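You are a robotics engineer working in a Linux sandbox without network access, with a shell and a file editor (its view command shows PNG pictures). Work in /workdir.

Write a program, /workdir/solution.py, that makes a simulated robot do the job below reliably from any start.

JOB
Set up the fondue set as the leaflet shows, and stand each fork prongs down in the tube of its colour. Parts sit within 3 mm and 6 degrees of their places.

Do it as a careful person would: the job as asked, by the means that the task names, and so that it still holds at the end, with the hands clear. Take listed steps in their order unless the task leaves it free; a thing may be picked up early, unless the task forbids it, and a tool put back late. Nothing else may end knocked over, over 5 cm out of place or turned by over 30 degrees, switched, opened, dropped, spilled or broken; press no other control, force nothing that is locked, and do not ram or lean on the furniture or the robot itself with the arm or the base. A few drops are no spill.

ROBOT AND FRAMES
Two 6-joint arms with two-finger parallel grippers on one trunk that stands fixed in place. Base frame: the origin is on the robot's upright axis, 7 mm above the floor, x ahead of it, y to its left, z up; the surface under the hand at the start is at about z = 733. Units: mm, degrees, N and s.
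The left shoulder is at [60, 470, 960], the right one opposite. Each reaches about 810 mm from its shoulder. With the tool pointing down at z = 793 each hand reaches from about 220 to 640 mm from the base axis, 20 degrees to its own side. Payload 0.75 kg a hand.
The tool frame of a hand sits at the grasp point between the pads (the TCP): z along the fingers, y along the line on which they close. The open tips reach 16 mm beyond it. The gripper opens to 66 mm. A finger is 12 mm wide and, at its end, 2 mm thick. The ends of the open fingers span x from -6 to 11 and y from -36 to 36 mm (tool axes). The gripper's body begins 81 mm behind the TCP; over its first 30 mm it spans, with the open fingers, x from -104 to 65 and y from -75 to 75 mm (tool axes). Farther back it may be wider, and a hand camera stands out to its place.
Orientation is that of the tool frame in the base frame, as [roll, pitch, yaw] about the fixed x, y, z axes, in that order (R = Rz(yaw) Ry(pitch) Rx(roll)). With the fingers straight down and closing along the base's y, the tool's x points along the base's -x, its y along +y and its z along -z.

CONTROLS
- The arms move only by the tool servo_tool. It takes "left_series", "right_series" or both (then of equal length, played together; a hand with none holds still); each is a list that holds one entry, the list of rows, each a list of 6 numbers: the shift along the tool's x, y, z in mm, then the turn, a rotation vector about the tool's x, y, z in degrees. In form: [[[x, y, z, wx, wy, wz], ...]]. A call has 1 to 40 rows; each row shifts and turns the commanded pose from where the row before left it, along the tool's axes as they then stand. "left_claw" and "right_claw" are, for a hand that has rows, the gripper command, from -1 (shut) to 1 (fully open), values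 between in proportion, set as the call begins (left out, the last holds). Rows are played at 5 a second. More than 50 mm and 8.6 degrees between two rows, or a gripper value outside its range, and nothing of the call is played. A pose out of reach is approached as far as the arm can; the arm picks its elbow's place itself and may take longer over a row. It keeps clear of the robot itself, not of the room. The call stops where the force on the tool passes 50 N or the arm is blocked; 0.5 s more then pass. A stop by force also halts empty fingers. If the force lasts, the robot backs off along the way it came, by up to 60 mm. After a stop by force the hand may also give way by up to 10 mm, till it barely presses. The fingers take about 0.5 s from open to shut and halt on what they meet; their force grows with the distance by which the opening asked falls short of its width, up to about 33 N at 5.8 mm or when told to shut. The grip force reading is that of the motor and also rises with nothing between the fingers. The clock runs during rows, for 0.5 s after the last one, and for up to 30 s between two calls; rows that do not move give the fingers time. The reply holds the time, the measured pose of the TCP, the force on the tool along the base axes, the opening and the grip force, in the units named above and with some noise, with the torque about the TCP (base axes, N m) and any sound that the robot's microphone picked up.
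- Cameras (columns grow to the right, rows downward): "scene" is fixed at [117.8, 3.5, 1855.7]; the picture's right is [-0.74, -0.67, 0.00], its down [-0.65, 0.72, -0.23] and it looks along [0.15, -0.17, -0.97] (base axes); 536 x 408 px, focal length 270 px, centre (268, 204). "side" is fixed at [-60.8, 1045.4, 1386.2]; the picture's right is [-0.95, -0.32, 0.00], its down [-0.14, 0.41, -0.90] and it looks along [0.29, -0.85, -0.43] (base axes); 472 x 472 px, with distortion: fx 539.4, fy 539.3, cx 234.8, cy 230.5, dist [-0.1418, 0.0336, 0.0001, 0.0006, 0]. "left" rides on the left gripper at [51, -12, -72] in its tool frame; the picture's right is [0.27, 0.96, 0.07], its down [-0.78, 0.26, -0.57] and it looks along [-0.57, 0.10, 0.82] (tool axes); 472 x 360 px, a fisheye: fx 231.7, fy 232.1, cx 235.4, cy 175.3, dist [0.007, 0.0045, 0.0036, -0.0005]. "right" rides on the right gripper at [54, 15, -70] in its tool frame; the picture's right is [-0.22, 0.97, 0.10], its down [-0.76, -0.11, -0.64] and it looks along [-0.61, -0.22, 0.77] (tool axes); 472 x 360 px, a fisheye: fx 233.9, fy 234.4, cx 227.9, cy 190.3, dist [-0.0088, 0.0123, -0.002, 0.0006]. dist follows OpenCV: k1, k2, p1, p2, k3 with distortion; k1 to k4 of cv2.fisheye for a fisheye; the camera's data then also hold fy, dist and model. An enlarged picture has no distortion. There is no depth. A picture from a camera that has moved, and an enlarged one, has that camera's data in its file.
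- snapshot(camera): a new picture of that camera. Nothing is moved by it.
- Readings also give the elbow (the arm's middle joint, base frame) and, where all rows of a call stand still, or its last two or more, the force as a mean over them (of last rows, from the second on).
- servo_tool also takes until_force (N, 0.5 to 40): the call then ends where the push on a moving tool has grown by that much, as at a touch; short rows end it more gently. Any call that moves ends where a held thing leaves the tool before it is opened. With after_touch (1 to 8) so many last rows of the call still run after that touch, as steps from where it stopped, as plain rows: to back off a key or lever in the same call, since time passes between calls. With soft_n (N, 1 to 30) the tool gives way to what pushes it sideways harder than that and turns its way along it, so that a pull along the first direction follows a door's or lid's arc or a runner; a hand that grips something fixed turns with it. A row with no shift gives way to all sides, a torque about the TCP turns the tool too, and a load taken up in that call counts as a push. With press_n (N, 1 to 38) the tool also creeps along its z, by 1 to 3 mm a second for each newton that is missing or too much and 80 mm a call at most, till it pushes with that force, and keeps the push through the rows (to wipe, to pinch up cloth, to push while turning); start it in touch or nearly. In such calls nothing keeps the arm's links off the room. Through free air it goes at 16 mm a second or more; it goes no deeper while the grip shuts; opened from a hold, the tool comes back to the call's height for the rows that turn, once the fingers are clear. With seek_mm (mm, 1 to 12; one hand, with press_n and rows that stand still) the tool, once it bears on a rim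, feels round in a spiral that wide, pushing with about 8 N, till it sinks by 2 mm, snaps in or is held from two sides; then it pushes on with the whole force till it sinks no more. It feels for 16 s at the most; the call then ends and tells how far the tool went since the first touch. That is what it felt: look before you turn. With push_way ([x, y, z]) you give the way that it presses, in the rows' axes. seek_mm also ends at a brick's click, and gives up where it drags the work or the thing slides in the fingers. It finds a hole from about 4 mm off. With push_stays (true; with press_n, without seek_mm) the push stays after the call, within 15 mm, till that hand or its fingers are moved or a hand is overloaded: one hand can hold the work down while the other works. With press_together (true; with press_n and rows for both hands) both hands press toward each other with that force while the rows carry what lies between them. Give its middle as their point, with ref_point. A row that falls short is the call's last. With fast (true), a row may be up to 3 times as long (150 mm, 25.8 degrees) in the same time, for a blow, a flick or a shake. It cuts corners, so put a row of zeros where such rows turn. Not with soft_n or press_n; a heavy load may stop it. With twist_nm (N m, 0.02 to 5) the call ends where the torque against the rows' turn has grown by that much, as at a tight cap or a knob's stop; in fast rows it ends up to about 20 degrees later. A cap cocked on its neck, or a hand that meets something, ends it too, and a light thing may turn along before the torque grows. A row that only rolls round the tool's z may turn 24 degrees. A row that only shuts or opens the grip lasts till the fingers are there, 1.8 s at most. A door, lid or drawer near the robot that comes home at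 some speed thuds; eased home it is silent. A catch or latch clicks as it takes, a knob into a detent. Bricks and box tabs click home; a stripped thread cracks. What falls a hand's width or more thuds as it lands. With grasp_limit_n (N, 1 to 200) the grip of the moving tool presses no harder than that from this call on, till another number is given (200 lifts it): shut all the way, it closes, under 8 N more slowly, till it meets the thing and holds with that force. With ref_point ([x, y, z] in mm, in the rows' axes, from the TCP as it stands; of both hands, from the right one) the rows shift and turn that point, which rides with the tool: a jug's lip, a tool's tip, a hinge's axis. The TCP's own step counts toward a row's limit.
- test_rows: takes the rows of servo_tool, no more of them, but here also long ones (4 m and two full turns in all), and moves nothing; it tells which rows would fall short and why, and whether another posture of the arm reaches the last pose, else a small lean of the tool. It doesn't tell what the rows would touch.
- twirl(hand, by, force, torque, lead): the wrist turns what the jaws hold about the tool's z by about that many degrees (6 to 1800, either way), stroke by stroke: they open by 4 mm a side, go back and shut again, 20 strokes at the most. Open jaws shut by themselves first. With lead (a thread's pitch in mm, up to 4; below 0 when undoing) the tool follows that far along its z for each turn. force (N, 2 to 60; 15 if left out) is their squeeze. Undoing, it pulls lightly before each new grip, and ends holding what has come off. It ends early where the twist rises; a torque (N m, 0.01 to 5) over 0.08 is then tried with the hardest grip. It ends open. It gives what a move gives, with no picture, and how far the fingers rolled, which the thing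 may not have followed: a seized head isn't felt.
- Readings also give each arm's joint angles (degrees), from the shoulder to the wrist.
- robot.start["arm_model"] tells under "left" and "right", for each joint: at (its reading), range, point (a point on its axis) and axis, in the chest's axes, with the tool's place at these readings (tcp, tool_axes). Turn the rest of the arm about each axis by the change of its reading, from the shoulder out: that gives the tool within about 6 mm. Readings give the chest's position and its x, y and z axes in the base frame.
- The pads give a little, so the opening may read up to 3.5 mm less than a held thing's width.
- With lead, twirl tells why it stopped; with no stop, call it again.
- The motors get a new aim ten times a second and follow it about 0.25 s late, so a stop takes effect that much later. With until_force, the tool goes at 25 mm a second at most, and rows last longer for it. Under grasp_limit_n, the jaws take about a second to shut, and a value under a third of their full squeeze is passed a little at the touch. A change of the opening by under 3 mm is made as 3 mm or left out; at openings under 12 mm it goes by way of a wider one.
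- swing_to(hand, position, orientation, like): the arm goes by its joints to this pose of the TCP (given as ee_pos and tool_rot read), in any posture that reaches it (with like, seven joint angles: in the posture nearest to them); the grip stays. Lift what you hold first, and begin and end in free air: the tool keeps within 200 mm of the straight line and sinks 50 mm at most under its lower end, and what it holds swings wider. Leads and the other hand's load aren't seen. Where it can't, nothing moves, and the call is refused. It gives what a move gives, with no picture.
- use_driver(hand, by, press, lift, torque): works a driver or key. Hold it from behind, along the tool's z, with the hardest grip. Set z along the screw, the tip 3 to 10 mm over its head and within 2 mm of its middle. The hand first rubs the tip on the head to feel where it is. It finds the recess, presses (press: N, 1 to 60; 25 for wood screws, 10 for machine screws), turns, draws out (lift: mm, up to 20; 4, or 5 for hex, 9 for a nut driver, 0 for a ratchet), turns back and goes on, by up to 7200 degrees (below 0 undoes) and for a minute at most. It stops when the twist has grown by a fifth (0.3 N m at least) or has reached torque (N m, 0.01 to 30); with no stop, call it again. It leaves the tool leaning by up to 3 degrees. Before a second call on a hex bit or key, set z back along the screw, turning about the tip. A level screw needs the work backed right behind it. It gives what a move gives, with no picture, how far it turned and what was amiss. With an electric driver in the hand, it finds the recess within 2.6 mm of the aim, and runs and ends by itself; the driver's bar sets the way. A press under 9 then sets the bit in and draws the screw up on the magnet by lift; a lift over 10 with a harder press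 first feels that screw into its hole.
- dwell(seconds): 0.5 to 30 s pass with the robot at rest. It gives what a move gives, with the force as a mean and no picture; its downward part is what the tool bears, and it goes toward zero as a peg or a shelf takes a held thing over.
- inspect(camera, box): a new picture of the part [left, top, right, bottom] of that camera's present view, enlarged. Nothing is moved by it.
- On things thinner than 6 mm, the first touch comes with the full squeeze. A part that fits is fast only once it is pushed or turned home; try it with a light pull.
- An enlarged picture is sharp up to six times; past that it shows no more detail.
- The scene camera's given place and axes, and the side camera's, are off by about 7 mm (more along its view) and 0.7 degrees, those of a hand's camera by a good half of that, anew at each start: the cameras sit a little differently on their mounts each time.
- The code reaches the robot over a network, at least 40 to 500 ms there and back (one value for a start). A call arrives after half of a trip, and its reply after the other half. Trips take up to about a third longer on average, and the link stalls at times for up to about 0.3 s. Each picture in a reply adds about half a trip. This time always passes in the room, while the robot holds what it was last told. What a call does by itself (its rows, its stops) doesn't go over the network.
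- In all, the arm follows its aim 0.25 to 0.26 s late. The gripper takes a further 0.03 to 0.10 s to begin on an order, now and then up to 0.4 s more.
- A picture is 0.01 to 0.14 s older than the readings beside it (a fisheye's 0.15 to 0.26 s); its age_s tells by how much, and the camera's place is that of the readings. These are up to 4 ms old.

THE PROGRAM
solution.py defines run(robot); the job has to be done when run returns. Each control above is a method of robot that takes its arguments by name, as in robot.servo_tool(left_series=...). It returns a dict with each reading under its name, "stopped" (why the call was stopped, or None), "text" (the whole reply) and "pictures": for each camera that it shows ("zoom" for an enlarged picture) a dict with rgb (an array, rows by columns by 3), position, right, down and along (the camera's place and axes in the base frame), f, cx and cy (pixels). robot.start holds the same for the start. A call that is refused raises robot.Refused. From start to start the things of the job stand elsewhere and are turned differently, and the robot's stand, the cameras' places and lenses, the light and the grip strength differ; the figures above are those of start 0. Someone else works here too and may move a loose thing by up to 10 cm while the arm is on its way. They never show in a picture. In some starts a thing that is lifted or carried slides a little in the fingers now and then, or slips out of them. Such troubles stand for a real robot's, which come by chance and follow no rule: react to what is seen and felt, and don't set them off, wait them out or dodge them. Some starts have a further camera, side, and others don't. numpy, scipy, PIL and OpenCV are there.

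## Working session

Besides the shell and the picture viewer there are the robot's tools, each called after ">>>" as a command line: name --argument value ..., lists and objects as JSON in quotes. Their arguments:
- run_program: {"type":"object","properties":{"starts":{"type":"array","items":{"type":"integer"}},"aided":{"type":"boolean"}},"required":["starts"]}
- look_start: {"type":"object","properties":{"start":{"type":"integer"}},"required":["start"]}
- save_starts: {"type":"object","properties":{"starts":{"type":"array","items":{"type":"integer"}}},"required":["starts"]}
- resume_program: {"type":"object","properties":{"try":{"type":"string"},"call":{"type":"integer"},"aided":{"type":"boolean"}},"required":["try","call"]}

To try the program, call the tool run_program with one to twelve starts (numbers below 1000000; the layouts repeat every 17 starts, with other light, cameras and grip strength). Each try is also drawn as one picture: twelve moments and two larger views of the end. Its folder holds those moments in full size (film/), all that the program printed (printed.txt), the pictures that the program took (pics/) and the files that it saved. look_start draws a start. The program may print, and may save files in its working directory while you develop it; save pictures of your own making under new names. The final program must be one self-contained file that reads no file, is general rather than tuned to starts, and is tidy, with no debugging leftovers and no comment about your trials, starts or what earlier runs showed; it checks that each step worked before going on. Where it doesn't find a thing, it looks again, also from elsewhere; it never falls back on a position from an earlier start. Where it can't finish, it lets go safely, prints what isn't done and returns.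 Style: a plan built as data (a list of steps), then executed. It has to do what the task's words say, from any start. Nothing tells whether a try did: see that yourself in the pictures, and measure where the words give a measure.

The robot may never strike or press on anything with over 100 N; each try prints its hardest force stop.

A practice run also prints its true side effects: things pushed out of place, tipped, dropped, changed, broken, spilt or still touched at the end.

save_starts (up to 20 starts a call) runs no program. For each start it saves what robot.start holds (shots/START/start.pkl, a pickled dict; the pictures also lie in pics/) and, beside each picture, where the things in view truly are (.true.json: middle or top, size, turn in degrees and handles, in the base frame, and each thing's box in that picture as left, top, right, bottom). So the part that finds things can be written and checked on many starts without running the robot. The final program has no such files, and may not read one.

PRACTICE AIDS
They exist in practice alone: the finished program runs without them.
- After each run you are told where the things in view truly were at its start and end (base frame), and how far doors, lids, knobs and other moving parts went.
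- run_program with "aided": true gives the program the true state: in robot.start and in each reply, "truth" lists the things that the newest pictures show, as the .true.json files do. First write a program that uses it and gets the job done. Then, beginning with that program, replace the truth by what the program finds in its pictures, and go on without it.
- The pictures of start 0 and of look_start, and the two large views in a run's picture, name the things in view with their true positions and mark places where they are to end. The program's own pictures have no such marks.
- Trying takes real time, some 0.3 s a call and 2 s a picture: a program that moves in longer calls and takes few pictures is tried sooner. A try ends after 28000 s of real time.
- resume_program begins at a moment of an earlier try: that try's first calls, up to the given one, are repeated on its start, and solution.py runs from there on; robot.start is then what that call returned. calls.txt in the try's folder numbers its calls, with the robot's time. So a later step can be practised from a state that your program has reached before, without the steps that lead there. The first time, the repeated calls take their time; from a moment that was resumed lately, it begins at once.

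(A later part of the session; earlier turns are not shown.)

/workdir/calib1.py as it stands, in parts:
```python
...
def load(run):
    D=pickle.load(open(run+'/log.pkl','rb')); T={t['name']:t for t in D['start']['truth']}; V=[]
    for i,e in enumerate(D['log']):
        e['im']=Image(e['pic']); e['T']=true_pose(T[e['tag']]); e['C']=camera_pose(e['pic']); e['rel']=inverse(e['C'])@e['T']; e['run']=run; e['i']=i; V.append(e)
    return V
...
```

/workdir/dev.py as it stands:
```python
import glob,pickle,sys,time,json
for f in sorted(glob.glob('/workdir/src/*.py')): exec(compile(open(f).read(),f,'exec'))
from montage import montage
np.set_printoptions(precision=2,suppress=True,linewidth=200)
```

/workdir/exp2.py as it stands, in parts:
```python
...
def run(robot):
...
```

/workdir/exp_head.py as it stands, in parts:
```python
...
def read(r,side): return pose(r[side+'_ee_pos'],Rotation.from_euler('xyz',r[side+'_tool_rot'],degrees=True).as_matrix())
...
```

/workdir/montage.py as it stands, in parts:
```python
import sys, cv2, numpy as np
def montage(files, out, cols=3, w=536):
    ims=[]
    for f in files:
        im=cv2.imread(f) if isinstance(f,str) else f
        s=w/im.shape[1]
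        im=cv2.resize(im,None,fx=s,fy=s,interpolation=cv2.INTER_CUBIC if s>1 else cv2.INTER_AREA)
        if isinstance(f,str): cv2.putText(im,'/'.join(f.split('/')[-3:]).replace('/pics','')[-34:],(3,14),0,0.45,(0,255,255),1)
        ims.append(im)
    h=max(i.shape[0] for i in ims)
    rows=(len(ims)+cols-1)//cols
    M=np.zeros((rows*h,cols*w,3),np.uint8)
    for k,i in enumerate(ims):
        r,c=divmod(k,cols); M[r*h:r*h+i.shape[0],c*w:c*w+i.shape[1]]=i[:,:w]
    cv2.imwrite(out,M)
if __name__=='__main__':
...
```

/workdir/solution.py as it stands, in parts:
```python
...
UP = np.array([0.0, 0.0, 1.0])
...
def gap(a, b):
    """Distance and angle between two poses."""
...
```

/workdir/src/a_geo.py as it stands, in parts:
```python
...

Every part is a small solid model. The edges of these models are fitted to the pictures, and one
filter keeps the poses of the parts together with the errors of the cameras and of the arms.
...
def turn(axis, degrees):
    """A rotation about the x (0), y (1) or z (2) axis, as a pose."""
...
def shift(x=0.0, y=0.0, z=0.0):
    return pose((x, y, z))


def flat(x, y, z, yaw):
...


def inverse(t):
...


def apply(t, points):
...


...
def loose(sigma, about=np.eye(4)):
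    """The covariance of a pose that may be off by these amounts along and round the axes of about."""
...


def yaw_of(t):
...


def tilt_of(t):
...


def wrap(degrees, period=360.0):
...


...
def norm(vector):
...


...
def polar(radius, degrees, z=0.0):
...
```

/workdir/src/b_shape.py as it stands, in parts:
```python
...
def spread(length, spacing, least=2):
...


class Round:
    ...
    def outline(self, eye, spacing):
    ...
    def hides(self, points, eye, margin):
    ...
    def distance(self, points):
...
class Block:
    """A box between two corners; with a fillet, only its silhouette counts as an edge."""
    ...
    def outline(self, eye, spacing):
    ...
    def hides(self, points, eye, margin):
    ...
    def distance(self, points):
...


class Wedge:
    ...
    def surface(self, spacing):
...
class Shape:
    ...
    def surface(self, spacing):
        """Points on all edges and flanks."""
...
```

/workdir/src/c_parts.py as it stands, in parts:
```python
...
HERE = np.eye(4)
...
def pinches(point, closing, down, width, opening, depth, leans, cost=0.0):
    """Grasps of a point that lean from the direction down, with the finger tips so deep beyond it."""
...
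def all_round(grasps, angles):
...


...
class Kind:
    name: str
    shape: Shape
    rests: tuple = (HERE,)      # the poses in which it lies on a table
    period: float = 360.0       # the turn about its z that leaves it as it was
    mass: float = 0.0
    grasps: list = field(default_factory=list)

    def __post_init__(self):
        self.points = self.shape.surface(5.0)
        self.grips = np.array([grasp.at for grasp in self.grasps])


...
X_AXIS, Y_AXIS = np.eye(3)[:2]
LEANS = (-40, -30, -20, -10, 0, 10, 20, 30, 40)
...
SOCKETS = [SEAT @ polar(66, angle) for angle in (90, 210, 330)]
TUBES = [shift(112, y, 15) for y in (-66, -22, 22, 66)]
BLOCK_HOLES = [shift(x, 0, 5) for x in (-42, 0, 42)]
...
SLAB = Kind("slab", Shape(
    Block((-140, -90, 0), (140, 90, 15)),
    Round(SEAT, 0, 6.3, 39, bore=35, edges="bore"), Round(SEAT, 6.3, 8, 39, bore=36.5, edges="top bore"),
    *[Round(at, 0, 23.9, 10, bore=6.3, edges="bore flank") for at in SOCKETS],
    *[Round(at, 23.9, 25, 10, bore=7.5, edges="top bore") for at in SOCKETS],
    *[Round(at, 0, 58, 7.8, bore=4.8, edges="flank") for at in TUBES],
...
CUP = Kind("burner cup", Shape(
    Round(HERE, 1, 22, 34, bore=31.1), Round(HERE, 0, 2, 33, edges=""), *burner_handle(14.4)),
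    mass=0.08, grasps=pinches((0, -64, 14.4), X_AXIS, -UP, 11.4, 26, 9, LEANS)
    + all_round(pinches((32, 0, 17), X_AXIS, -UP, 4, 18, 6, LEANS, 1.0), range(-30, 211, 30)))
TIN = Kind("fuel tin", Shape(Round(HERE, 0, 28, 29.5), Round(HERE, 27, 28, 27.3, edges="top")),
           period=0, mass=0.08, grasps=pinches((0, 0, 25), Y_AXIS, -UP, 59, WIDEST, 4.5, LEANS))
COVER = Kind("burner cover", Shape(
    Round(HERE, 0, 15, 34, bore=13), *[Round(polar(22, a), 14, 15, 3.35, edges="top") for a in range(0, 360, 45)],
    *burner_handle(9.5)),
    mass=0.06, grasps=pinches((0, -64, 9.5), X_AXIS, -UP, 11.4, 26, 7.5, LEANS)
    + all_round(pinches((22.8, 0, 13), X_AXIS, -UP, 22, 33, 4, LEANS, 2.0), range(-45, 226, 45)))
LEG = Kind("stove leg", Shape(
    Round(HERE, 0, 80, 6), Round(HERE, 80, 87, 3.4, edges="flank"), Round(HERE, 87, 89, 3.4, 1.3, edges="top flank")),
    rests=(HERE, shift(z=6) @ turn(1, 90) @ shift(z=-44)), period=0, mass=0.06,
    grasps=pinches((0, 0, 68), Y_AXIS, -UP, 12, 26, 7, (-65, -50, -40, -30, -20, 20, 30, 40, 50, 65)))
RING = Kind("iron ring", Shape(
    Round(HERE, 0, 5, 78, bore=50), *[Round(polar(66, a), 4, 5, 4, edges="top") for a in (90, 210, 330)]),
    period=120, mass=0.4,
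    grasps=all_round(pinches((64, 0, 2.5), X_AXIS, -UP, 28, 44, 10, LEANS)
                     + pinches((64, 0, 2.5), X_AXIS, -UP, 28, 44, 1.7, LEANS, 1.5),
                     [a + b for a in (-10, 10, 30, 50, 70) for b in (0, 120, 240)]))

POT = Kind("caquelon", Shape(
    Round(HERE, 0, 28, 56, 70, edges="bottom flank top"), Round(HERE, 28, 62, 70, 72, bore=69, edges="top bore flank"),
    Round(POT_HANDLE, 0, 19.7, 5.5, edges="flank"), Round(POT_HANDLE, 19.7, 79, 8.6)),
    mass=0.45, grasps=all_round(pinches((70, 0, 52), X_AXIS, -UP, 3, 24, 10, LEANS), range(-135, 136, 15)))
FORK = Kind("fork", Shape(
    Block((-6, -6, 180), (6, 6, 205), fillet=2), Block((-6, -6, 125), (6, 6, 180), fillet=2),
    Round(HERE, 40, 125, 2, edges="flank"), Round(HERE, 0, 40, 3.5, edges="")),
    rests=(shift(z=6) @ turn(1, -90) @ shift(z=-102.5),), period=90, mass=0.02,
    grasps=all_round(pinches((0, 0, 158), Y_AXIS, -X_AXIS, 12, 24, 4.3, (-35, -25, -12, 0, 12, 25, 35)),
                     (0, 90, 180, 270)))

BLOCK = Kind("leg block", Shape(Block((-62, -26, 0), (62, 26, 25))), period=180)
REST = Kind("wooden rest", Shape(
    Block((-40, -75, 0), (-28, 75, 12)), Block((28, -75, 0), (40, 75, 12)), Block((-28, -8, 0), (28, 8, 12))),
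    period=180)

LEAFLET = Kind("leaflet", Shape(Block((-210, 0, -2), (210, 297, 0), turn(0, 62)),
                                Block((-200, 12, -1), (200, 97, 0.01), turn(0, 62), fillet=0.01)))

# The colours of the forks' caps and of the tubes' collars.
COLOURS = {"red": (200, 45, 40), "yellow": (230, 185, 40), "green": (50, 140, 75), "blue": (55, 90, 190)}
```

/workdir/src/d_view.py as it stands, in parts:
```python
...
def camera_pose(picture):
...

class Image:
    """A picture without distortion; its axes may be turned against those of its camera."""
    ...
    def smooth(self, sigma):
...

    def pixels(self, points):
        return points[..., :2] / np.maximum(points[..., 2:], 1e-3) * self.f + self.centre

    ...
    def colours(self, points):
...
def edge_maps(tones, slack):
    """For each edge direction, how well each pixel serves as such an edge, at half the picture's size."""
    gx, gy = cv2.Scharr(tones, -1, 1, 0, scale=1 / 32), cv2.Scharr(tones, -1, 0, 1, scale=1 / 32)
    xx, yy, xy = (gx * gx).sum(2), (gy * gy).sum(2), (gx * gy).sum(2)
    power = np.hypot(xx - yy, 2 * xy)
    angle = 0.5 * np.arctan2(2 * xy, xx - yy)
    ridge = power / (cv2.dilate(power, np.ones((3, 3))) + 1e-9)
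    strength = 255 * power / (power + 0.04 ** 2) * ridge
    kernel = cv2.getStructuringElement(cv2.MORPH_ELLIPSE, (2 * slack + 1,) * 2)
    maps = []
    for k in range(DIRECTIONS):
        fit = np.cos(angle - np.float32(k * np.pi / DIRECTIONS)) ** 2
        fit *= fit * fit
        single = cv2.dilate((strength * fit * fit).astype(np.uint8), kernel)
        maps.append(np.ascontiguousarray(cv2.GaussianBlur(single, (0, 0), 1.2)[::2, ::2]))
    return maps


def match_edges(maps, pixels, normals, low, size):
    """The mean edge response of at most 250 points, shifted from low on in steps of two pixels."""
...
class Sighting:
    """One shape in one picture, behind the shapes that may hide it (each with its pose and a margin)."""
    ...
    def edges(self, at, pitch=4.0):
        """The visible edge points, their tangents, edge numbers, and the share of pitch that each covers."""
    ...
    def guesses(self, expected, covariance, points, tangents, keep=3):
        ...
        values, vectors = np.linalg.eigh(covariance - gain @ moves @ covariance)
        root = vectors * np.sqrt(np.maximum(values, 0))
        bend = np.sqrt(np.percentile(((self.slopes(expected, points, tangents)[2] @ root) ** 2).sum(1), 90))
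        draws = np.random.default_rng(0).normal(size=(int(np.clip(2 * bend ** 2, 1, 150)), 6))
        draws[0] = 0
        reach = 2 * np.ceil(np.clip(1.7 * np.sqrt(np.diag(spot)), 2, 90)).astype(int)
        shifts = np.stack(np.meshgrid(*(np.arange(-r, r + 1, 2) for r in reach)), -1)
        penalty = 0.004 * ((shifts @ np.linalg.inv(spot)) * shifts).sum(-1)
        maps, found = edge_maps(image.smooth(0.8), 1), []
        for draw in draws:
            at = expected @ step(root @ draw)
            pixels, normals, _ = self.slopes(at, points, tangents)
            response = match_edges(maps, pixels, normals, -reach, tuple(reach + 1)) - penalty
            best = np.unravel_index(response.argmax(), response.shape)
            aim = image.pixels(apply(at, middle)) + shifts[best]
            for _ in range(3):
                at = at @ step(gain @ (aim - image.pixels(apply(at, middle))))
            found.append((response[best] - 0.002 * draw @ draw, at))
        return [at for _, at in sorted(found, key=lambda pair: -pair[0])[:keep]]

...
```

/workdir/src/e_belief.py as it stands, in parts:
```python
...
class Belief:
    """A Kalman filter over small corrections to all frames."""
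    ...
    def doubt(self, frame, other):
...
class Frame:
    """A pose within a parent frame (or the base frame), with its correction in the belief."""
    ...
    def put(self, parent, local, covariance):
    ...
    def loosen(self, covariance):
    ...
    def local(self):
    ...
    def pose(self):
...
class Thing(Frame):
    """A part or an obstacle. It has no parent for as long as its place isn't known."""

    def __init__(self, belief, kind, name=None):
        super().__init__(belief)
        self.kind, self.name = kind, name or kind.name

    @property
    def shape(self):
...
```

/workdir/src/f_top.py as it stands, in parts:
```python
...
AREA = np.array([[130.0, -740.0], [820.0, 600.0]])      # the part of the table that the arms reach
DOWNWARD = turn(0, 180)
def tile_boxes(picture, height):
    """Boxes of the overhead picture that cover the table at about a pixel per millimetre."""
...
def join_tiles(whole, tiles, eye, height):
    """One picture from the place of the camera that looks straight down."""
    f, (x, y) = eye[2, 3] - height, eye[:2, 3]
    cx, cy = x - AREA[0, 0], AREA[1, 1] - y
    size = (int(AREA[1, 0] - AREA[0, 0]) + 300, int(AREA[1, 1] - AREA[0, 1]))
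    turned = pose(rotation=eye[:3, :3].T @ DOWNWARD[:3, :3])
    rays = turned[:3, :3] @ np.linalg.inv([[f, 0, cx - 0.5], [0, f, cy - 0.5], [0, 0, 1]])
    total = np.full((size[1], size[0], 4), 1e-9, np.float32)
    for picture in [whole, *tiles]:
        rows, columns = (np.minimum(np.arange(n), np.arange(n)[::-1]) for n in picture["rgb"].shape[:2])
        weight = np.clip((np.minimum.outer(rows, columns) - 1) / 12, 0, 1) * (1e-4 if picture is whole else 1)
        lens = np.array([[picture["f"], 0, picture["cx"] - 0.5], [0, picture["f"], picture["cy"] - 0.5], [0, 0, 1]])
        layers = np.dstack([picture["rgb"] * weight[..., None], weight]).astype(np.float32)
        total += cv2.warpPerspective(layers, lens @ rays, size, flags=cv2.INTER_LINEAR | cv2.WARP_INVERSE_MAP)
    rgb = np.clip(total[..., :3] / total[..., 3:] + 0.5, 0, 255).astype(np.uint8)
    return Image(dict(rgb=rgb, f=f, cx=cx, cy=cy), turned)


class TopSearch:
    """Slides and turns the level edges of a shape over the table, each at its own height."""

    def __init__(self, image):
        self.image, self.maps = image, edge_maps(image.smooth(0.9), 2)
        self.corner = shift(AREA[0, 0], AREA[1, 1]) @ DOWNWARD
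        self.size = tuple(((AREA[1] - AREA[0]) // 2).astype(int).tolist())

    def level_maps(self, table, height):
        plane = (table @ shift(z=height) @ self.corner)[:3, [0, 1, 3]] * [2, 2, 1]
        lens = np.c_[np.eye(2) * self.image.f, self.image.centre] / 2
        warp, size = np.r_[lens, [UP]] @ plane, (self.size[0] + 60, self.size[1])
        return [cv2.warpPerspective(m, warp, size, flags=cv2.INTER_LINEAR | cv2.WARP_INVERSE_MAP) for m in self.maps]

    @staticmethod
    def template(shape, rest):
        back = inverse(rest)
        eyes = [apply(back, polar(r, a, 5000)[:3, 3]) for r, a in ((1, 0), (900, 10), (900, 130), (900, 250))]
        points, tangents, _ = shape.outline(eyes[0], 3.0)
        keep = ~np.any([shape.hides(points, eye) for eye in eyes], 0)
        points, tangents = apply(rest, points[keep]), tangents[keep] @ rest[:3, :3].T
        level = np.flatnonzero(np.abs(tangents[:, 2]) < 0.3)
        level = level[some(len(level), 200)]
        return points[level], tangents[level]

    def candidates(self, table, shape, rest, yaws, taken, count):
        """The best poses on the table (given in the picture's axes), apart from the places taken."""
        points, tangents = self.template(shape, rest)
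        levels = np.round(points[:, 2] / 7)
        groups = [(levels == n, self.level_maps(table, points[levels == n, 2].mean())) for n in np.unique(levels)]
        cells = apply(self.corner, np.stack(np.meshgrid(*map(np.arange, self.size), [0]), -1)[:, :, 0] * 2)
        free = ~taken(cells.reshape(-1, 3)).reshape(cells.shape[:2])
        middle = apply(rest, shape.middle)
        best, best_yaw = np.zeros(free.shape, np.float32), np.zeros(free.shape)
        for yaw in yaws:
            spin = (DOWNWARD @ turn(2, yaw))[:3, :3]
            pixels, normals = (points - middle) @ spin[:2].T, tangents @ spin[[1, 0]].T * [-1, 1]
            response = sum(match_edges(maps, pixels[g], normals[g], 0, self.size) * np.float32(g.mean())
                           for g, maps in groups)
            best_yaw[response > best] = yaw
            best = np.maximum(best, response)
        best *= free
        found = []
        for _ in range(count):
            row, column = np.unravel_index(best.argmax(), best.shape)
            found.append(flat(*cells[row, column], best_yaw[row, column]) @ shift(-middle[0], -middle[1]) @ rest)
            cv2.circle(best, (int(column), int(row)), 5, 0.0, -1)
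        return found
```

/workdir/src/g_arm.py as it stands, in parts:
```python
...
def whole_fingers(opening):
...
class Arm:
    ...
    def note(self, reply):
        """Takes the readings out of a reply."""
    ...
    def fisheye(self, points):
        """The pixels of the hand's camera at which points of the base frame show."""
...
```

```bash
cd /workdir && python3 - <<'EOF'
import re
p='src/f_top.py'; s=open(p).read()
i=s.index('class TopSearch')
s=s[:i]+'''class TopSearch:
    """Slides and turns the level edges of a shape over the table, each at its own height."""

    def __init__(self, image):
        self.image, self.maps = image, edge_maps(image.smooth(0.9), 2)
        self.corner = shift(AREA[0, 0], AREA[1, 1]) @ DOWNWARD
        self.size = tuple(((AREA[1] - AREA[0] + [100, 0]) // 2).astype(int).tolist())
        self.cells = apply(self.corner, np.stack(np.meshgrid(*map(np.arange, self.size), [0]), -1)[:, :, 0] * 2)

    def level_maps(self, table, height):
        plane = (table @ shift(z=height) @ self.corner)[:3, [0, 1, 3]] * [2, 2, 1]
        lens = np.c_[np.eye(2) * self.image.f, self.image.centre] / 2
        warp, size = np.r_[lens, [UP]] @ plane, (self.size[0] + 80, self.size[1])
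        return [cv2.warpPerspective(m, warp, size, flags=cv2.INTER_LINEAR | cv2.WARP_INVERSE_MAP) for m in self.maps]

    @staticmethod
    def template(shape, rest):
        """The level edges that show from above; short edges get more than their share of the points."""
        back = inverse(rest)
        eyes = [apply(back, polar(r, a, 5000)[:3, 3]) for r, a in ((1, 0), (900, 10), (900, 130), (900, 250))]
        points, tangents, numbers = shape.outline(eyes[0], 1.5)
        keep = ~np.any([shape.hides(points, eye) for eye in eyes], 0) & (np.abs(tangents @ rest[2, :3]) < 0.3)
        shares = np.cumsum(keep / np.sqrt(np.bincount(numbers)[numbers]))
        chosen = np.searchsorted(shares, spread(keep.sum(), 2.0) * shares[-1])
        return apply(rest, points[chosen]), tangents[chosen] @ rest[:3, :3].T

    def candidates(self, table, kind, rest, yaws, weights, count):
        """The best poses on the table (given in the picture's axes), with a weight for each place of the anchor."""
        points, tangents = self.template(kind.shape, rest)
        levels = np.round(points[:, 2] / 7)
        groups = [(levels == n, self.level_maps(table, points[levels == n, 2].mean())) for n in np.unique(levels)]
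        anchor = apply(rest, kind.anchor)
        best, best_yaw = np.zeros(weights.shape, np.float32), np.zeros(weights.shape)
        for yaw in yaws:
            spin = (DOWNWARD @ turn(2, yaw))[:3, :3]
            pixels, normals = (points - anchor) @ spin[:2].T, tangents @ spin[[1, 0]].T * [-1, 1]
            response = sum(match_edges(maps, pixels[g], normals[g], 0, self.size) * np.float32(g.mean())
                           for g, maps in groups)
            best_yaw[response > best] = yaw
            best = np.maximum(best, response)
        best *= weights
        found = []
        for _ in range(count):
            row, column = np.unravel_index(best.argmax(), best.shape)
            if best[row, column] > 0.1:
                found.append(flat(*self.cells[row, column], best_yaw[row, column]) @ shift(*-anchor[:2]) @ rest)
            cv2.circle(best, (int(column), int(row)), 5, 0.0, -1)
        return found


def chroma(tones):
    return np.stack([tones[..., 0] - tones[..., 1], (tones[..., 0] + tones[..., 1]) / 2 - tones[..., 2]], -1)


def likeness(tones, grey, colour):
    """From 0 to 1, how much more these tones resemble a colour than the other colours, wood or grey."""
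    references = np.array([COLOURS[colour], *(v for k, v in COLOURS.items() if k != colour), (0.18, 0.4), (0, 0)])
    distances = ((chroma(tones - grey)[..., None, :] - references) ** 2).sum(-1)
    shares = np.exp((distances.min(-1, keepdims=True) - distances) / 0.06)
    return shares[..., 0] / shares.sum(-1)
'''
s=s.replace("size = (int(AREA[1, 0] - AREA[0, 0]) + 300,","size = (int(AREA[1, 0] - AREA[0, 0]) + 360,")
open(p,'w').write(s)

p='src/c_parts.py'; s=open(p).read()
s=s.replace('''    grasps: list = field(default_factory=list)

    def __post_init__(self):
        self.points = self.shape.surface(5.0)
        self.grips = np.array([grasp.at for grasp in self.grasps])
''','''    anchor: tuple = (0, 0, 0)   # the point by which it is searched for
    grasps: list = field(default_factory=list)

    def __post_init__(self):
        self.points = self.shape.surface(5.0)
        self.grips = np.array([grasp.at for grasp in self.grasps])
        self.turns = np.array([turn(2, angle) for angle in np.arange(0, 360, self.period or 15)])
''')
s=s.replace('''    grasps=all_round(pinches((64, 0, 2.5), X_AXIS, -UP, 28, 44, 10, LEANS)
                     + pinches((64, 0, 2.5), X_AXIS, -UP, 28, 44, 1.7, LEANS, 1.5),
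                     [a + b for a in (-10, 10, 30, 50, 70) for b in (0, 120, 240)]))''','''    grasps=all_round(pinches((64, 0, 2.5), X_AXIS, -UP, 28, 44, 10, LEANS)
                     + pinches((64, 0, 2.5), X_AXIS, -UP, 28, 44, 1.7, LEANS, 1.5), (-10, 10, 30, 50, 70)))''')
s=s.replace('''period=90, mass=0.02,
    grasps=all_round(pinches((0, 0, 158), Y_AXIS, -X_AXIS, 12, 24, 4.3, (-35, -25, -12, 0, 12, 25, 35)),
                     (0, 90, 180, 270)))''','''period=90, mass=0.02, anchor=(0, 0, 192.5),
    grasps=pinches((0, 0, 158), Y_AXIS, -X_AXIS, 12, 24, 4.3, (-45, -35, -25, -12, 0, 12, 25, 35, 45)))''')
s=s.replace('''    Block((-40, -75, 0), (-28, 75, 12)), Block((28, -75, 0), (40, 75, 12)), Block((-28, -8, 0), (28, 8, 12))),''','''    Block((-40, -75, 0), (-30, 75, 12)), Block((30, -75, 0), (40, 75, 12)), Block((-30, -7, 0), (30, 7, 5))),''')
s=s.replace('''# The colours of the forks' caps and of the tubes' collars.
COLOURS = {"red": (200, 45, 40), "yellow": (230, 185, 40), "green": (50, 140, 75), "blue": (55, 90, 190)}''','''# The forks' caps and the tubes' collars against grey, as logarithms: red over green, and yellow over blue.
COLOURS = {"red": (0.74, 0.5), "yellow": (0.04, 0.76), "green": (-0.45, 0.12), "blue": (-0.29, -0.52)}''')
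open(p,'w').write(s)

p='src/e_belief.py'; s=open(p).read()
s=s.replace('''    def __init__(self, belief, kind, name=None):
        super().__init__(belief)
        self.kind, self.name = kind, name or kind.name
''','''    def __init__(self, belief, kind, colour=None):
        super().__init__(belief)
        self.kind, self.colour = kind, colour
        self.name = f"{colour} {kind.name}" if colour else kind.name
        self.seated = False

    @property
    def located(self):
        return self.parent.located if isinstance(self.parent, Thing) else self.parent is not None
''')
open(p,'w').write(s)
EOF
cat > src/h_world.py <<'EOF'


# ---------------------------------------------------------------------------
# The world: all things, and looking at them
# ---------------------------------------------------------------------------

SEEN = 0.38         # the share of its edges by which a thing counts as seen


@dataclass
class Shot:
    """A picture, the frame of its camera, and the arm that carries the camera."""
    image: Image
    camera: Frame
    arm: Arm = None

    @property
    def back(self):
        """The base frame in the picture's axes."""
        return inverse(self.camera.pose @ self.image.turned)


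def upright_at(place, point):
    """Level axes at a point of a thing that has this pose, in the thing's own frame."""
    return inverse(place) @ shift(*apply(place, point))


class World:
    def __init__(self, robot):
        self.robot, self.belief = robot, Belief()
        self.table = Frame(self.belief, None, shift(z=733), loose((0, 0, 8, 0.03, 0.03, 0)))
        self.overview = robot.start["pictures"]["scene"]
        self.overhead = Frame(self.belief, None, camera_pose(self.overview), loose((7, 7, 12, 0.7, 0.7, 0.7)))
        self.arms = [Arm(robot, self.belief, side) for side in ("right", "left")]
        self.things = [Thing(self.belief, kind) for kind in (SLAB, LEAFLET, POT, RING, REST, BLOCK, COVER, CUP, TIN)]
        self.slab, self.leaflet, self.pot, self.ring, self.rest, self.block, self.cover, self.cup, self.tin = self.things
        self.forks = [Thing(self.belief, FORK, colour) for colour in COLOURS]
        self.legs = [Thing(self.belief, LEG) for _ in SOCKETS]
        self.things += self.forks + self.legs

    def others(self, thing=None):
        return [other for other in self.things if other.located and other is not thing]

    def sighting(self, shot, thing):
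        back = shot.back
        screens = [(other.shape, back @ other.pose, 0.8) for other in self.others(thing)]
        if shot.arm:
            screens.append((whole_fingers(round(shot.arm.opening)), back @ shot.arm.hand.pose, 0.5))
        return Sighting(shot.image, thing.shape, screens)

    def absorb(self, shot, thing, fit):
        self.belief.absorb(thing, shot.camera, shot.image.turned @ fit.at, fit.information, fit.pull)

    def measure(self, shot, thing, jolt=None):
        """Fits a thing to a picture and takes the fit in if it is good. A jolt is how it may have been shifted."""
        sighting, expected = self.sighting(shot, thing), shot.back @ thing.pose
        covariance = self.belief.doubt(thing, shot.camera)
        fit = sighting.fit(expected, covariance)
        if jolt is not None:
            shifted = sighting.fit(expected, covariance + jolt)
            if shifted.score > max(fit.score + 0.04, SEEN) and shifted.length > 0.6 * fit.length:
                thing.loosen(jolt)
                fit = shifted
        if fit.score > SEEN:
            self.absorb(shot, thing, fit)
        return fit

    def shots(self, arm, points, most=2, widest=220):
        """Enlarged pictures from a hand's camera that cover the points."""
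        size, pixels = np.array(arm.lens["rgb"].shape[1::-1]), arm.fisheye(points)
        pixels = pixels[((pixels > 0) & (pixels < size)).all(1) & (np.linalg.norm(pixels - size / 2, axis=1) < 215)]
        groups = [pixels] if len(pixels) else []
        while 0 < len(groups) < most and np.ptp(groups[0], axis=0).max() > widest:
            along = groups[0][:, np.ptp(groups[0], axis=0).argmax()]
            first = along < (along.min() + along.max()) / 2
            groups = sorted([groups[0][first], groups[0][~first], *groups[1:]], key=lambda g: -np.ptp(g, axis=0).max())
        found = []
        for group in groups:
            half = np.clip(np.ptp(group, axis=0).max() / 2 + 12, 50, widest / 2 + 20)
            middle = np.clip((group.min(0) + group.max(0)) / 2, half, size - half)
            found.append(self.enlarge(arm, [*(middle - half), *(middle + half)]))
        return found

    def enlarge(self, arm, box):
        reply = self.robot.inspect(camera=arm.side, box=[float(side) for side in box])
        arm.note(reply)
        return Shot(Image(reply["pictures"]["zoom"]), arm.camera, arm)

    def look(self, arm, points, things, most=2):
        """Measures things (each with its jolt) round the points; returns those that were seen."""
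        shots = self.shots(arm, points, most)
        fits = [(thing, self.measure(shot, thing, jolt)) for thing, jolt in things for shot in shots]
        return {thing for thing, fit in fits if fit.score > SEEN}

    def top_shot(self):
        """The table from the overhead camera."""
        height = self.table.pose[2, 3]
        whole = self.robot.snapshot(camera="scene")["pictures"]["scene"]
        tiles = [self.robot.inspect(camera="scene", box=box)["pictures"]["zoom"] for box in tile_boxes(whole, height)]
        return Shot(join_tiles(whole, tiles, self.overhead.pose, height), self.overhead)

    def survey(self, shot):
        """Checks that the loose things lie where they are believed to, and searches for those that don't."""
        held = [arm.held for arm in self.arms]
        things = [thing for thing in self.things if not thing.seated and thing not in held]
        for thing in things:
            if thing.parent is self.table and not self.still_there(shot, thing):
                thing.parent = None
        self.search(shot, things)

    def still_there(self, shot, thing):
        fit = self.measure(shot, thing, self.nudge(thing))
        return fit.score > SEEN or fit.length < 40

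    def search(self, shot, things):
        search = TopSearch(shot.image)
        for thing in things:
            if thing.parent is self.block and self.block.located and not self.still_there(shot, thing):
                thing.parent = None
            if thing.parent is None and self.find(shot, search, thing) and thing is self.block:
                for leg, hole in zip(self.legs, BLOCK_HOLES):
                    if leg.parent is None:
                        leg.put(self.block, hole, loose((0.4, 0.4, 0.3, 1, 1, 0)))

    def nudge(self, thing, distance=5.0, angle=5.0):
        """The covariance of a push along the table."""
        spin = angle if thing.kind.period or tilt_of(thing.pose) > 45 else 0
        return loose((distance, distance, 0, 0, 0, spin), upright_at(thing.pose, thing.shape.middle))

    def grey(self, shot):
        """The tone of the slab's top."""
        spots = [[x, y, 15] for x in range(30, 90, 10) for y in range(-80, 81, 10)]
        tones = shot.image.colours(apply(shot.back @ self.slab.pose, spots)) if self.slab.located else []
        return np.median(tones, 0) if len(tones) else np.zeros(3)

    def weights(self, shot, search, thing):
        """How likely it is, from what else lies there and from the colour, that the anchor is over each cell."""
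        cells = search.cells.reshape(-1, 3)
        weights = np.ones(len(cells))
        if thing is self.rest:
            weights *= np.linalg.norm(cells - self.ring.local[:3, 3], axis=1) < 30 if self.ring.located else 0
        else:
            eye = inverse(shot.back)[:3, 3]
            for other in self.others(thing):
                back = inverse(other.pose)
                covered = other.shape.hides(apply(back @ self.table.pose, cells), apply(back, eye), 0.0)
                weights[covered] *= 0.6 if other in (self.slab, self.rest) else 0.2
        if thing.colour:
            pixels = shot.image.pixels(apply(shot.back @ self.table.pose, search.cells + [0, 0, 12]))
            tones = cv2.remap(shot.image.smooth(1.5), pixels.astype(np.float32), None, cv2.INTER_LINEAR)
            weights *= likeness(tones, self.grey(shot), thing.colour).ravel()
        return weights.reshape(search.cells.shape[:2])

    def find(self, shot, search, thing):
        """Searches the table for a thing and gives it its place."""
        kind, table = thing.kind, shot.back @ self.table.pose
        sighting, weights = self.sighting(shot, thing), self.weights(shot, search, thing)
        pitch, fits = max(2.0, 170 / (kind.shape.radius + norm(kind.anchor - kind.shape.middle))), []
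        for rest in kind.rests:
            period = kind.period if tilt_of(rest) < 45 else 360
            yaws = np.arange(-135, -45, pitch) if kind is LEAFLET else np.arange(0, period or 1, pitch)
            for place in search.candidates(table, kind, rest, yaws, weights, 4):
                sigma = (25 if kind is LEAFLET else 2.5, 2.5, 8, 0.5, 0.5, pitch if period else 0)
                about = HERE if kind is LEAFLET else upright_at(place, kind.anchor)
                fits.append((sighting.fit(table @ place, loose(sigma, about)), place, period))
        fits = [entry for entry in fits if entry[0].score > SEEN and entry[0].length > 1.5 * kind.shape.radius]
        if not fits:
            return False
        fit, place, period = max(fits, key=lambda entry: entry[0].score)
        lifted, sigma = self.footing(thing, place)
        thing.put(self.table, lifted, loose((40, 40, *sigma, 20 if period else 0), upright_at(place, kind.anchor)))
        self.absorb(shot, thing, fit)
        return True

    def footing(self, thing, place):
        """The pose of a thing on what lies under it, and the doubt about its height and its tilt."""
        if thing is self.ring and (not self.rest.located or gap(self.rest.local, place)[0] < 25):
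            return shift(z=12) @ place, (0.3, 0.2, 0.2)
        points = apply(self.table.pose @ place, thing.kind.points)
        touched = [other for other in self.others(thing) if thing.kind.grasps
                   and other.shape.distance(apply(inverse(other.pose), points)).min() < -4]
        return (shift(z=10) @ place, (8, 8, 8)) if touched else (place, (0.2, 0.15, 0.15))

    def tube_colours(self, shot):
        """The tube that belongs to each colour."""
        rim = [polar(8.2, angle, 72)[:3, 3] for angle in range(0, 360, 20)]
        tones = [shot.image.colours(apply(shot.back @ self.slab.pose @ tube, rim)) for tube in TUBES]
        shades = np.array([chroma(np.median(t, 0) - self.grey(shot)) if len(t) else np.zeros(2) for t in tones])
        order = max(itertools.permutations(range(len(TUBES))),
                    key=lambda order: (shades[list(order)] * list(COLOURS.values())).sum())
        return {colour: TUBES[k] for colour, k in zip(COLOURS, order)}
EOF
cat > devtools.py <<'EOF'
NAMES={'slate slab':SLAB,'burner cup':CUP,'fuel paste tin':TIN,'burner cover':COVER,'iron ring':RING,'small caquelon':POT,'long fork':FORK,'leg block':BLOCK,'leaflet':LEAFLET,'wooden rest':REST,'stove leg':LEG}
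CENTRE={'slab':(0,0,43.5),'burner cup':(0,-27,11),'burner cover':(0,-27,7.5),'fuel tin':(0,0,14),'iron ring':(0,0,2.5),'caquelon':(-41.5,0,33.5),'fork':(0,0,102.5),'leg block':(0,0,12.5),'wooden rest':(0,0,6),'stove leg':(0,0,44.5),'leaflet':(0,70,131)}
def versus(thing,truth):
    c=apply(thing.pose,CENTRE[thing.kind.name]); T=[t for t in truth if NAMES.get(t['name']) is thing.kind]
    if not T: return None
    t=min(T,key=lambda t:norm(c-t['centre'])); return np.r_[c-t['centre'],wrap(yaw_of(thing.pose)-t['yaw'],thing.kind.period or 1e-9) if tilt_of(thing.pose)<45 else 0]
def draw(out,world,shot,thing,colour=(0,0,255),k=1):
    at=shot.back@thing.pose
    for u in shot.image.pixels(apply(at,world.sighting(shot,thing).edges(at,6)[0])): cv2.circle(out,tuple(np.round((u+.5)*k*8-4).astype(int).tolist()),8,colour,-1,cv2.LINE_AA,3)
EOF
echo "exec(open('/workdir/devtools.py').read())" >> dev.py
cat > t_top.py <<'EOF'
exec(open('dev.py').read())
import truth
ims=[]
for s in (7,9,14,15):
    d=pickle.load(open(f'runs/009_start{s}/log.pkl','rb')); sc=d['start']['pictures']['scene']
    class R: start=d['start']
    w=World(R); t=time.time(); shot=Shot(join_tiles(sc,d['tiles'],w.overhead.pose,733),w.overhead)
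    ab=w.absorb; S=[]
    w.absorb=lambda sh,th,f:(S.append('%s %.2f/%d'%(th.name,f.score,f.length)),ab(sh,th,f))
    w.survey(shot); print(s,time.time()-t,w.table.pose[2,3],S,[(k,v[1,3]) for k,v in w.tube_colours(shot).items()])
    out=shot.image.rgb[...,::-1].copy()
    for th in w.things:
        if th.located: draw(out,w,shot,th)
        else: print('   missing',th.name)
    print('  ',[np.round(versus(th,truth.things(s))).astype(int).tolist() for th in w.others() if versus(th,truth.things(s)) is not None])
    ims.append(np.ascontiguousarray(np.rot90(out)))
montage(ims,'v/m.png',2,800)
EOF
python3 t_top.py
```

```text
7 20.776322603225708 738.247452529911 ['slab 0.70/3300', 'leaflet 0.55/2300', 'caquelon 0.68/1206', 'iron ring 0.84/1143', 'wooden rest 0.66/628', 'leg block 0.57/468', 'burner cover 0.85/780', 'burner cup 0.76/661', 'fuel tin 0.74/452', 'red fork 0.66/343', 'yellow fork 0.62/347', 'green fork 0.65/342', 'blue fork 0.61/344', 'stove leg 0.58/66', 'stove leg 0.55/66', 'stove leg 0.73/74'] [('red', np.float64(-66.0)), ('yellow', np.float64(-22.0)), ('green', np.float64(22.0)), ('blue', np.float64(66.0))]
   [[-9, 0, -1, -1], [-12, -2, 0, 0], [-8, 0, 0, 0], [-10, 2, 0, 0], [-8, 0, 0, 0], [-9, 0, -1, 0], [-10, 0, -1, 0], [-7, 1, -1, 0], [-8, 2, -1, 0], [-7, 0, -1, 0], [-8, 2, -1, 0], [-12, 1, 0, 0], [-11, 0, 0, 0], [-9, 1, 0, 0]]
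9 19.87681221961975 731.5785343952882 ['slab 0.65/3374', 'leaflet 0.60/2557', 'caquelon 0.69/1292', 'iron ring 0.80/1142', 'wooden rest 0.66/627', 'leg block 0.62/479', 'burner cover 0.79/785', 'burner cup 0.76/634', 'fuel tin 0.69/445', 'red fork 0.55/337', 'yellow fork 0.53/339', 'green fork 0.59/338', 'blue fork 0.59/341', 'stove leg 0.75/91', 'stove leg 0.74/89', 'stove leg 0.72/88'] [('red', np.float64(-66.0)), ('yellow', np.float64(-22.0)), ('green', np.float64(22.0)), ('blue', np.float64(66.0))]
   [[-17, 13, 0, 0], [-17, 11, 1, 1], [-19, 13, 1, 0], [-18, 13, 1, 0], [-15, 12, 1, 0], [-17, 12, 1, 1], [-16, 12, 1, 0], [-14, 11, 1, 0], [-18, 13, 0, 0], [-18, 15, 1, 0], [-18, 14, 1, 0], [-18, 14, 1, 0], [-15, 12, 1, 0], [-14, 12, 1, 0], [-15, 12, 1, 0]]
14 19.192026138305664 730.5317867019119 ['slab 0.66/3235', 'caquelon 0.71/1299', 'iron ring 0.79/1136', 'wooden rest 0.68/675', 'leg block 0.63/541', 'burner cover 0.84/768', 'burner cup 0.81/648', 'fuel tin 0.79/439', 'red fork 0.65/329', 'yellow fork 0.64/339', 'green fork 0.55/326', 'blue fork 0.58/333', 'stove leg 0.68/107', 'stove leg 0.70/103', 'stove leg 0.70/99'] [('red', np.float64(-66.0)), ('yellow', np.float64(-22.0)), ('green', np.float64(22.0)), ('blue', np.float64(66.0))]
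   missing leaflet
   [[-9, 9, -9, 0], [-13, 10, -8, -1], [-7, 11, -9, 0], [-7, 11, -9, -1], [-12, 11, -9, -1], [-10, 12, -9, 0], [-12, 10, -9, 0], [-10, 10, -9, 0], [-8, 13, -9, 0], [-9, 15, -9, 0], [-9, 13, -9, 0], [-8, 14, -9, 0], [-12, 11, -9, 0], [-11, 11, -9, 0], [-11, 10, -9, 0]]
15 20.580991506576538 731.1651501986257 ['slab 0.65/3090', 'caquelon 0.58/1298', 'iron ring 0.79/1137', 'wooden rest 0.67/668', 'leg block 0.71/540', 'burner cover 0.78/768', 'burner cup 0.71/639', 'fuel tin 0.75/439', 'red fork 0.64/340', 'yellow fork 0.59/332', 'green fork 0.66/334', 'blue fork 0.61/334', 'stove leg 0.67/103', 'stove leg 0.73/99', 'stove leg 0.56/96'] [('red', np.float64(-66.0)), ('yellow', np.float64(-22.0)), ('green', np.float64(22.0)), ('blue', np.float64(66.0))]
   missing leaflet
   [[-8, 9, -2, 0], [-12, 13, -1, -1], [-4, 12, -1, -1], [-3, 10, -1, 0], [-12, 13, -1, 0], [-7, 10, -1, 0], [-5, 12, -1, -1], [-8, 11, -1, 0], [-2, 13, -2, 0], [-3, 13, -2, 0], [-3, 13, -2, 0], [-3, 15, -2, 0], [-12, 11, -1, 0], [-11, 12, -1, 0], [-10, 12, -1, 0]]
```

```bash
cd /workdir && cat > t2.py <<'EOF'
exec(open('dev.py').read())
import cProfile,pstats
ims=[]
for s in (14,15):
    d=pickle.load(open(f'runs/009_start{s}/log.pkl','rb')); sc=d['start']['pictures']['scene']
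    class R: start=d['start']
    w=World(R); shot=Shot(join_tiles(sc,d['tiles'],w.overhead.pose,733),w.overhead)
    if s==14: cProfile.run('w.survey(shot)','v/prof'); pstats.Stats('v/prof').sort_stats('tottime').print_stats(8)
    else: w.survey(shot)
    se=TopSearch(shot.image); table=shot.back@w.table.pose; out=shot.image.rgb[...,::-1].copy()
    for c in se.candidates(table,LEAFLET,HERE,np.arange(-135,-45,2),w.weights(shot,se,w.leaflet),4):
        f=w.sighting(shot,w.leaflet).fit(table@c,loose((25,2.5,8,.5,.5,2))); print(c[:3,3],yaw_of(c),f.score,f.length)
        for u in shot.image.pixels(apply(f.at,Sighting(shot.image,LEAFLET.shape).edges(f.at,5)[0])): cv2.circle(out,tuple(np.round(u).astype(int).tolist()),1,(0,0,255),-1)
    ims.append(np.ascontiguousarray(np.rot90(out)))
montage(ims,'v/m.png',2,800)
EOF
python3 t2.py | grep -v '^$'
```

```text
Mon Jan  4 04:22:03 2027    v/prof
         4641131 function calls (4640427 primitive calls) in 20.940 seconds
   Ordered by: internal time
   List reduced from 316 to 8 due to restriction <8>
   ncalls  tottime  percall  cumtime  percall filename:lineno(function)
     4060    7.592    0.002    7.904    0.002 /workdir/src/d_view.py:89(match_edges)
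   111239    3.999    0.000    3.999    0.000 {method 'reduce' of 'numpy.ufunc' objects}
       55    2.066    0.038    6.339    0.115 /workdir/src/d_view.py:71(edge_maps)
     7366    0.609    0.000    1.574    0.000 /workdir/src/b_shape.py:161(hides)
      663    0.548    0.001    0.548    0.001 {GaussianBlur}
       13    0.523    0.040    8.590    0.661 /workdir/src/f_top.py:69(candidates)
     2479    0.388    0.000    0.388    0.000 {remap}
      110    0.331    0.003    0.331    0.003 {Scharr}
[710. -78.   0.] -89.0 0.5844871252482607 2301.16696741382
[710. -66.   0.] -89.0 0.5904387538899736 2301.4250186386107
[710. -90.   0.] -89.0 0.5770702825545466 2300.349559949447
[710. -54.   0.] -89.0 0.5804715494395616 2300.959616078511
[162.  10.   0.] -91.0 0.2645267871000193 1975.9980045322673
[162.  22.   0.] -91.0 0.26457178064145725 1976.1393521020523
[162.  -2.   0.] -91.0 0.2613849361783292 1977.3167708726755
[162. -14.   0.] -91.0 0.2635147923254467 1980.263688701494
```

View /workdir/v/m.png

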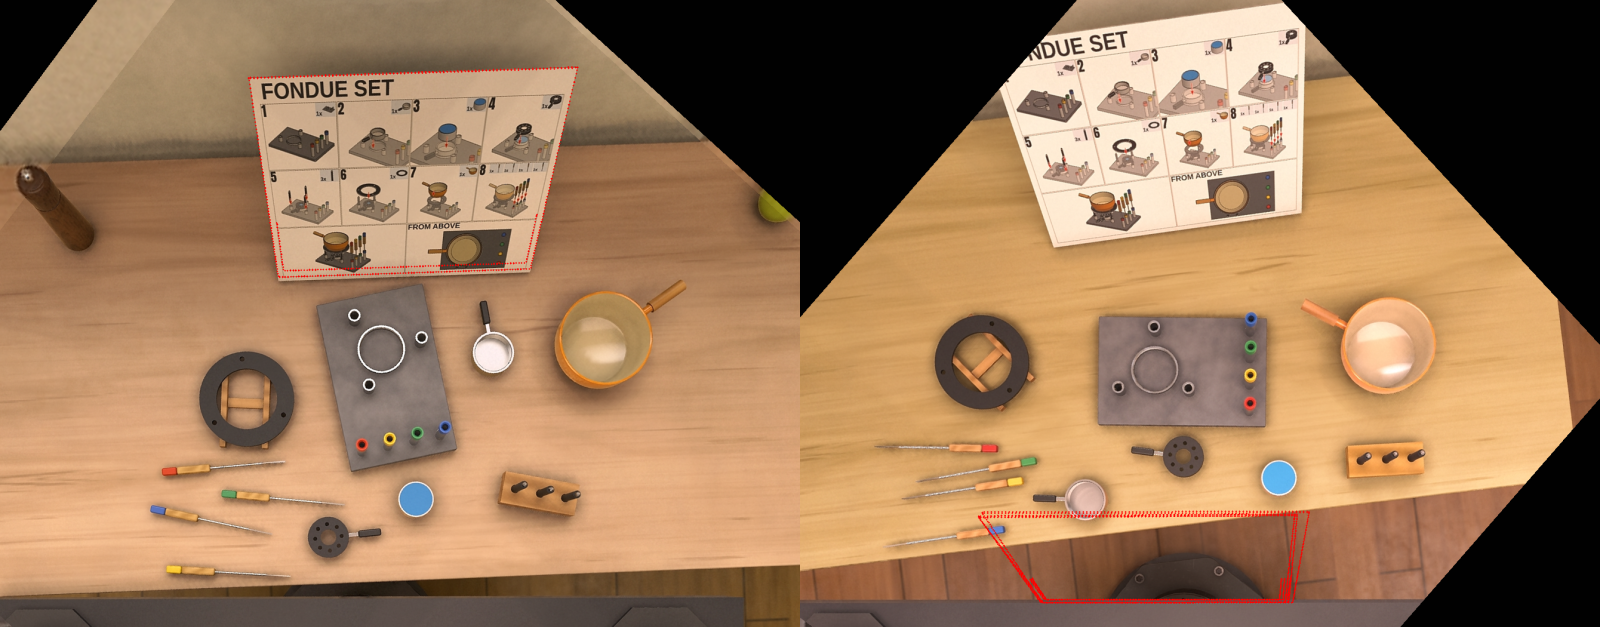

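```bash
cd /workdir && python3 - <<'EOF'
p='src/d_view.py'; s=open(p).read()
s=s.replace('''    xx, yy, xy = (gx * gx).sum(2), (gy * gy).sum(2), (gx * gy).sum(2)
''','''    xx, yy, xy = (sum(cv2.split(product)) for product in (gx * gx, gy * gy, gx * gy))
''')
s=s.replace("maps.append(np.ascontiguousarray(cv2.GaussianBlur(single, (0, 0), 1.2)[::2, ::2]))","maps.append(cv2.GaussianBlur(single, (0, 0), 1.2)[::2, ::2].astype(np.uint16))")
s=s.replace('''    def pixels(self, points):''','''    @functools.cached_property
    def maps(self):
        return edge_maps(self.smooth(0.8), 1)

    def pixels(self, points):''')
s=s.replace("        maps, found = edge_maps(image.smooth(0.8), 1), []\n","        found = []\n").replace("match_edges(maps, pixels, normals, -reach","match_edges(image.maps, pixels, normals, -reach")
open(p,'w').write(s)
p='src/c_parts.py'; s=open(p).read()
s=s.replace('''Block((-210, 0, -2), (210, 297, 0), turn(0, 62)),
                                Block((-200, 12, -1), (200, 97, 0.01), turn(0, 62), fillet=0.01)))''','''Block((-210, 0, -2), (210, 297, 0), turn(0, 62), fillet=0.01),
                                Block((59, 13, 0), (168, 82, 0.1), turn(0, 62), fillet=0.01)))''')
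open(p,'w').write(s)
p='src/h_world.py'; s=open(p).read()
s=s.replace('''        if thing.colour:
            pixels''','''        if thing is self.leaflet and self.slab.located:
            weights *= cells[:, 0] > self.slab.local[0, 3] - 50
        if thing.colour:
            pixels''')
open(p,'w').write(s)
EOF
cat >> t_top.py <<'EOF'
    if w.leaflet.located:
        g=np.stack(np.meshgrid(np.arange(-220,220,.5),np.arange(110,-10,-.5),[0]),-1)[:,:,0]
        u=shot.image.pixels(apply(shot.back@w.leaflet.pose@turn(0,62),g)); o=cv2.remap(shot.image.rgb[...,::-1].copy(),u.astype('f4'),None,cv2.INTER_CUBIC)
        cv2.rectangle(o,((59+220)*2,(110-82)*2),((168+220)*2,(110-13)*2),(0,0,255)); cv2.rectangle(o,(20,-5),(860,220),(0,0,255)); ims[-1]=o
montage(ims,'v/m.png',2,880)
EOF
sed -i "/^montage(ims,'v\/m.png',2,800)/d" t_top.py; python3 t_top.py | cut -c1-120
```

```text
7 15.767743587493896 736.8656885141243 ['slab 0.70/3300', 'leaflet 0.55/1659', 'caquelon 0.68/1209', 'iron ring 0.83/114
   [[8, -11, -2, -1], [2, -13, -1, 0], [12, -10, -2, -1], [4, -7, -2, -1], [10, -9, -2, -1], [8, -9, -2, -1], [5, -9, -2
9 15.786076068878174 732.2616409578345 ['slab 0.65/3374', 'leaflet 0.57/1714', 'caquelon 0.69/1292', 'iron ring 0.79/114
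   [[2, -5, 1, -1], [-7, -9, 2, -1], [7, -6, 2, -1], [7, -6, 1, -2], [-4, -1, 2, -1], [5, -1, 2, -1], [2, -2, 1, -1], [-
14 15.394745588302612 731.1754713787387 ['slab 0.66/3235', 'leaflet 0.59/1669', 'caquelon 0.73/1300', 'iron ring 0.79/11
   [[3, 2, -8, -1], [-1, 2, -8, -1], [5, 3, -8, 0], [5, 4, -9, -1], [0, 5, -8, -1], [2, 5, -8, 0], [0, 3, -9, 0], [2, 4,
15 15.1172354221344 731.4458748279927 ['slab 0.65/3090', 'leaflet 0.55/1683', 'caquelon 0.58/1298', 'iron ring 0.79/1143
   [[2, 6, -1, 0], [-1, 10, -1, -1], [5, 7, -1, -1], [6, 7, -1, 0], [-2, 9, -1, 0], [2, 7, -1, 0], [4, 8, -1, -1], [1, 8
```

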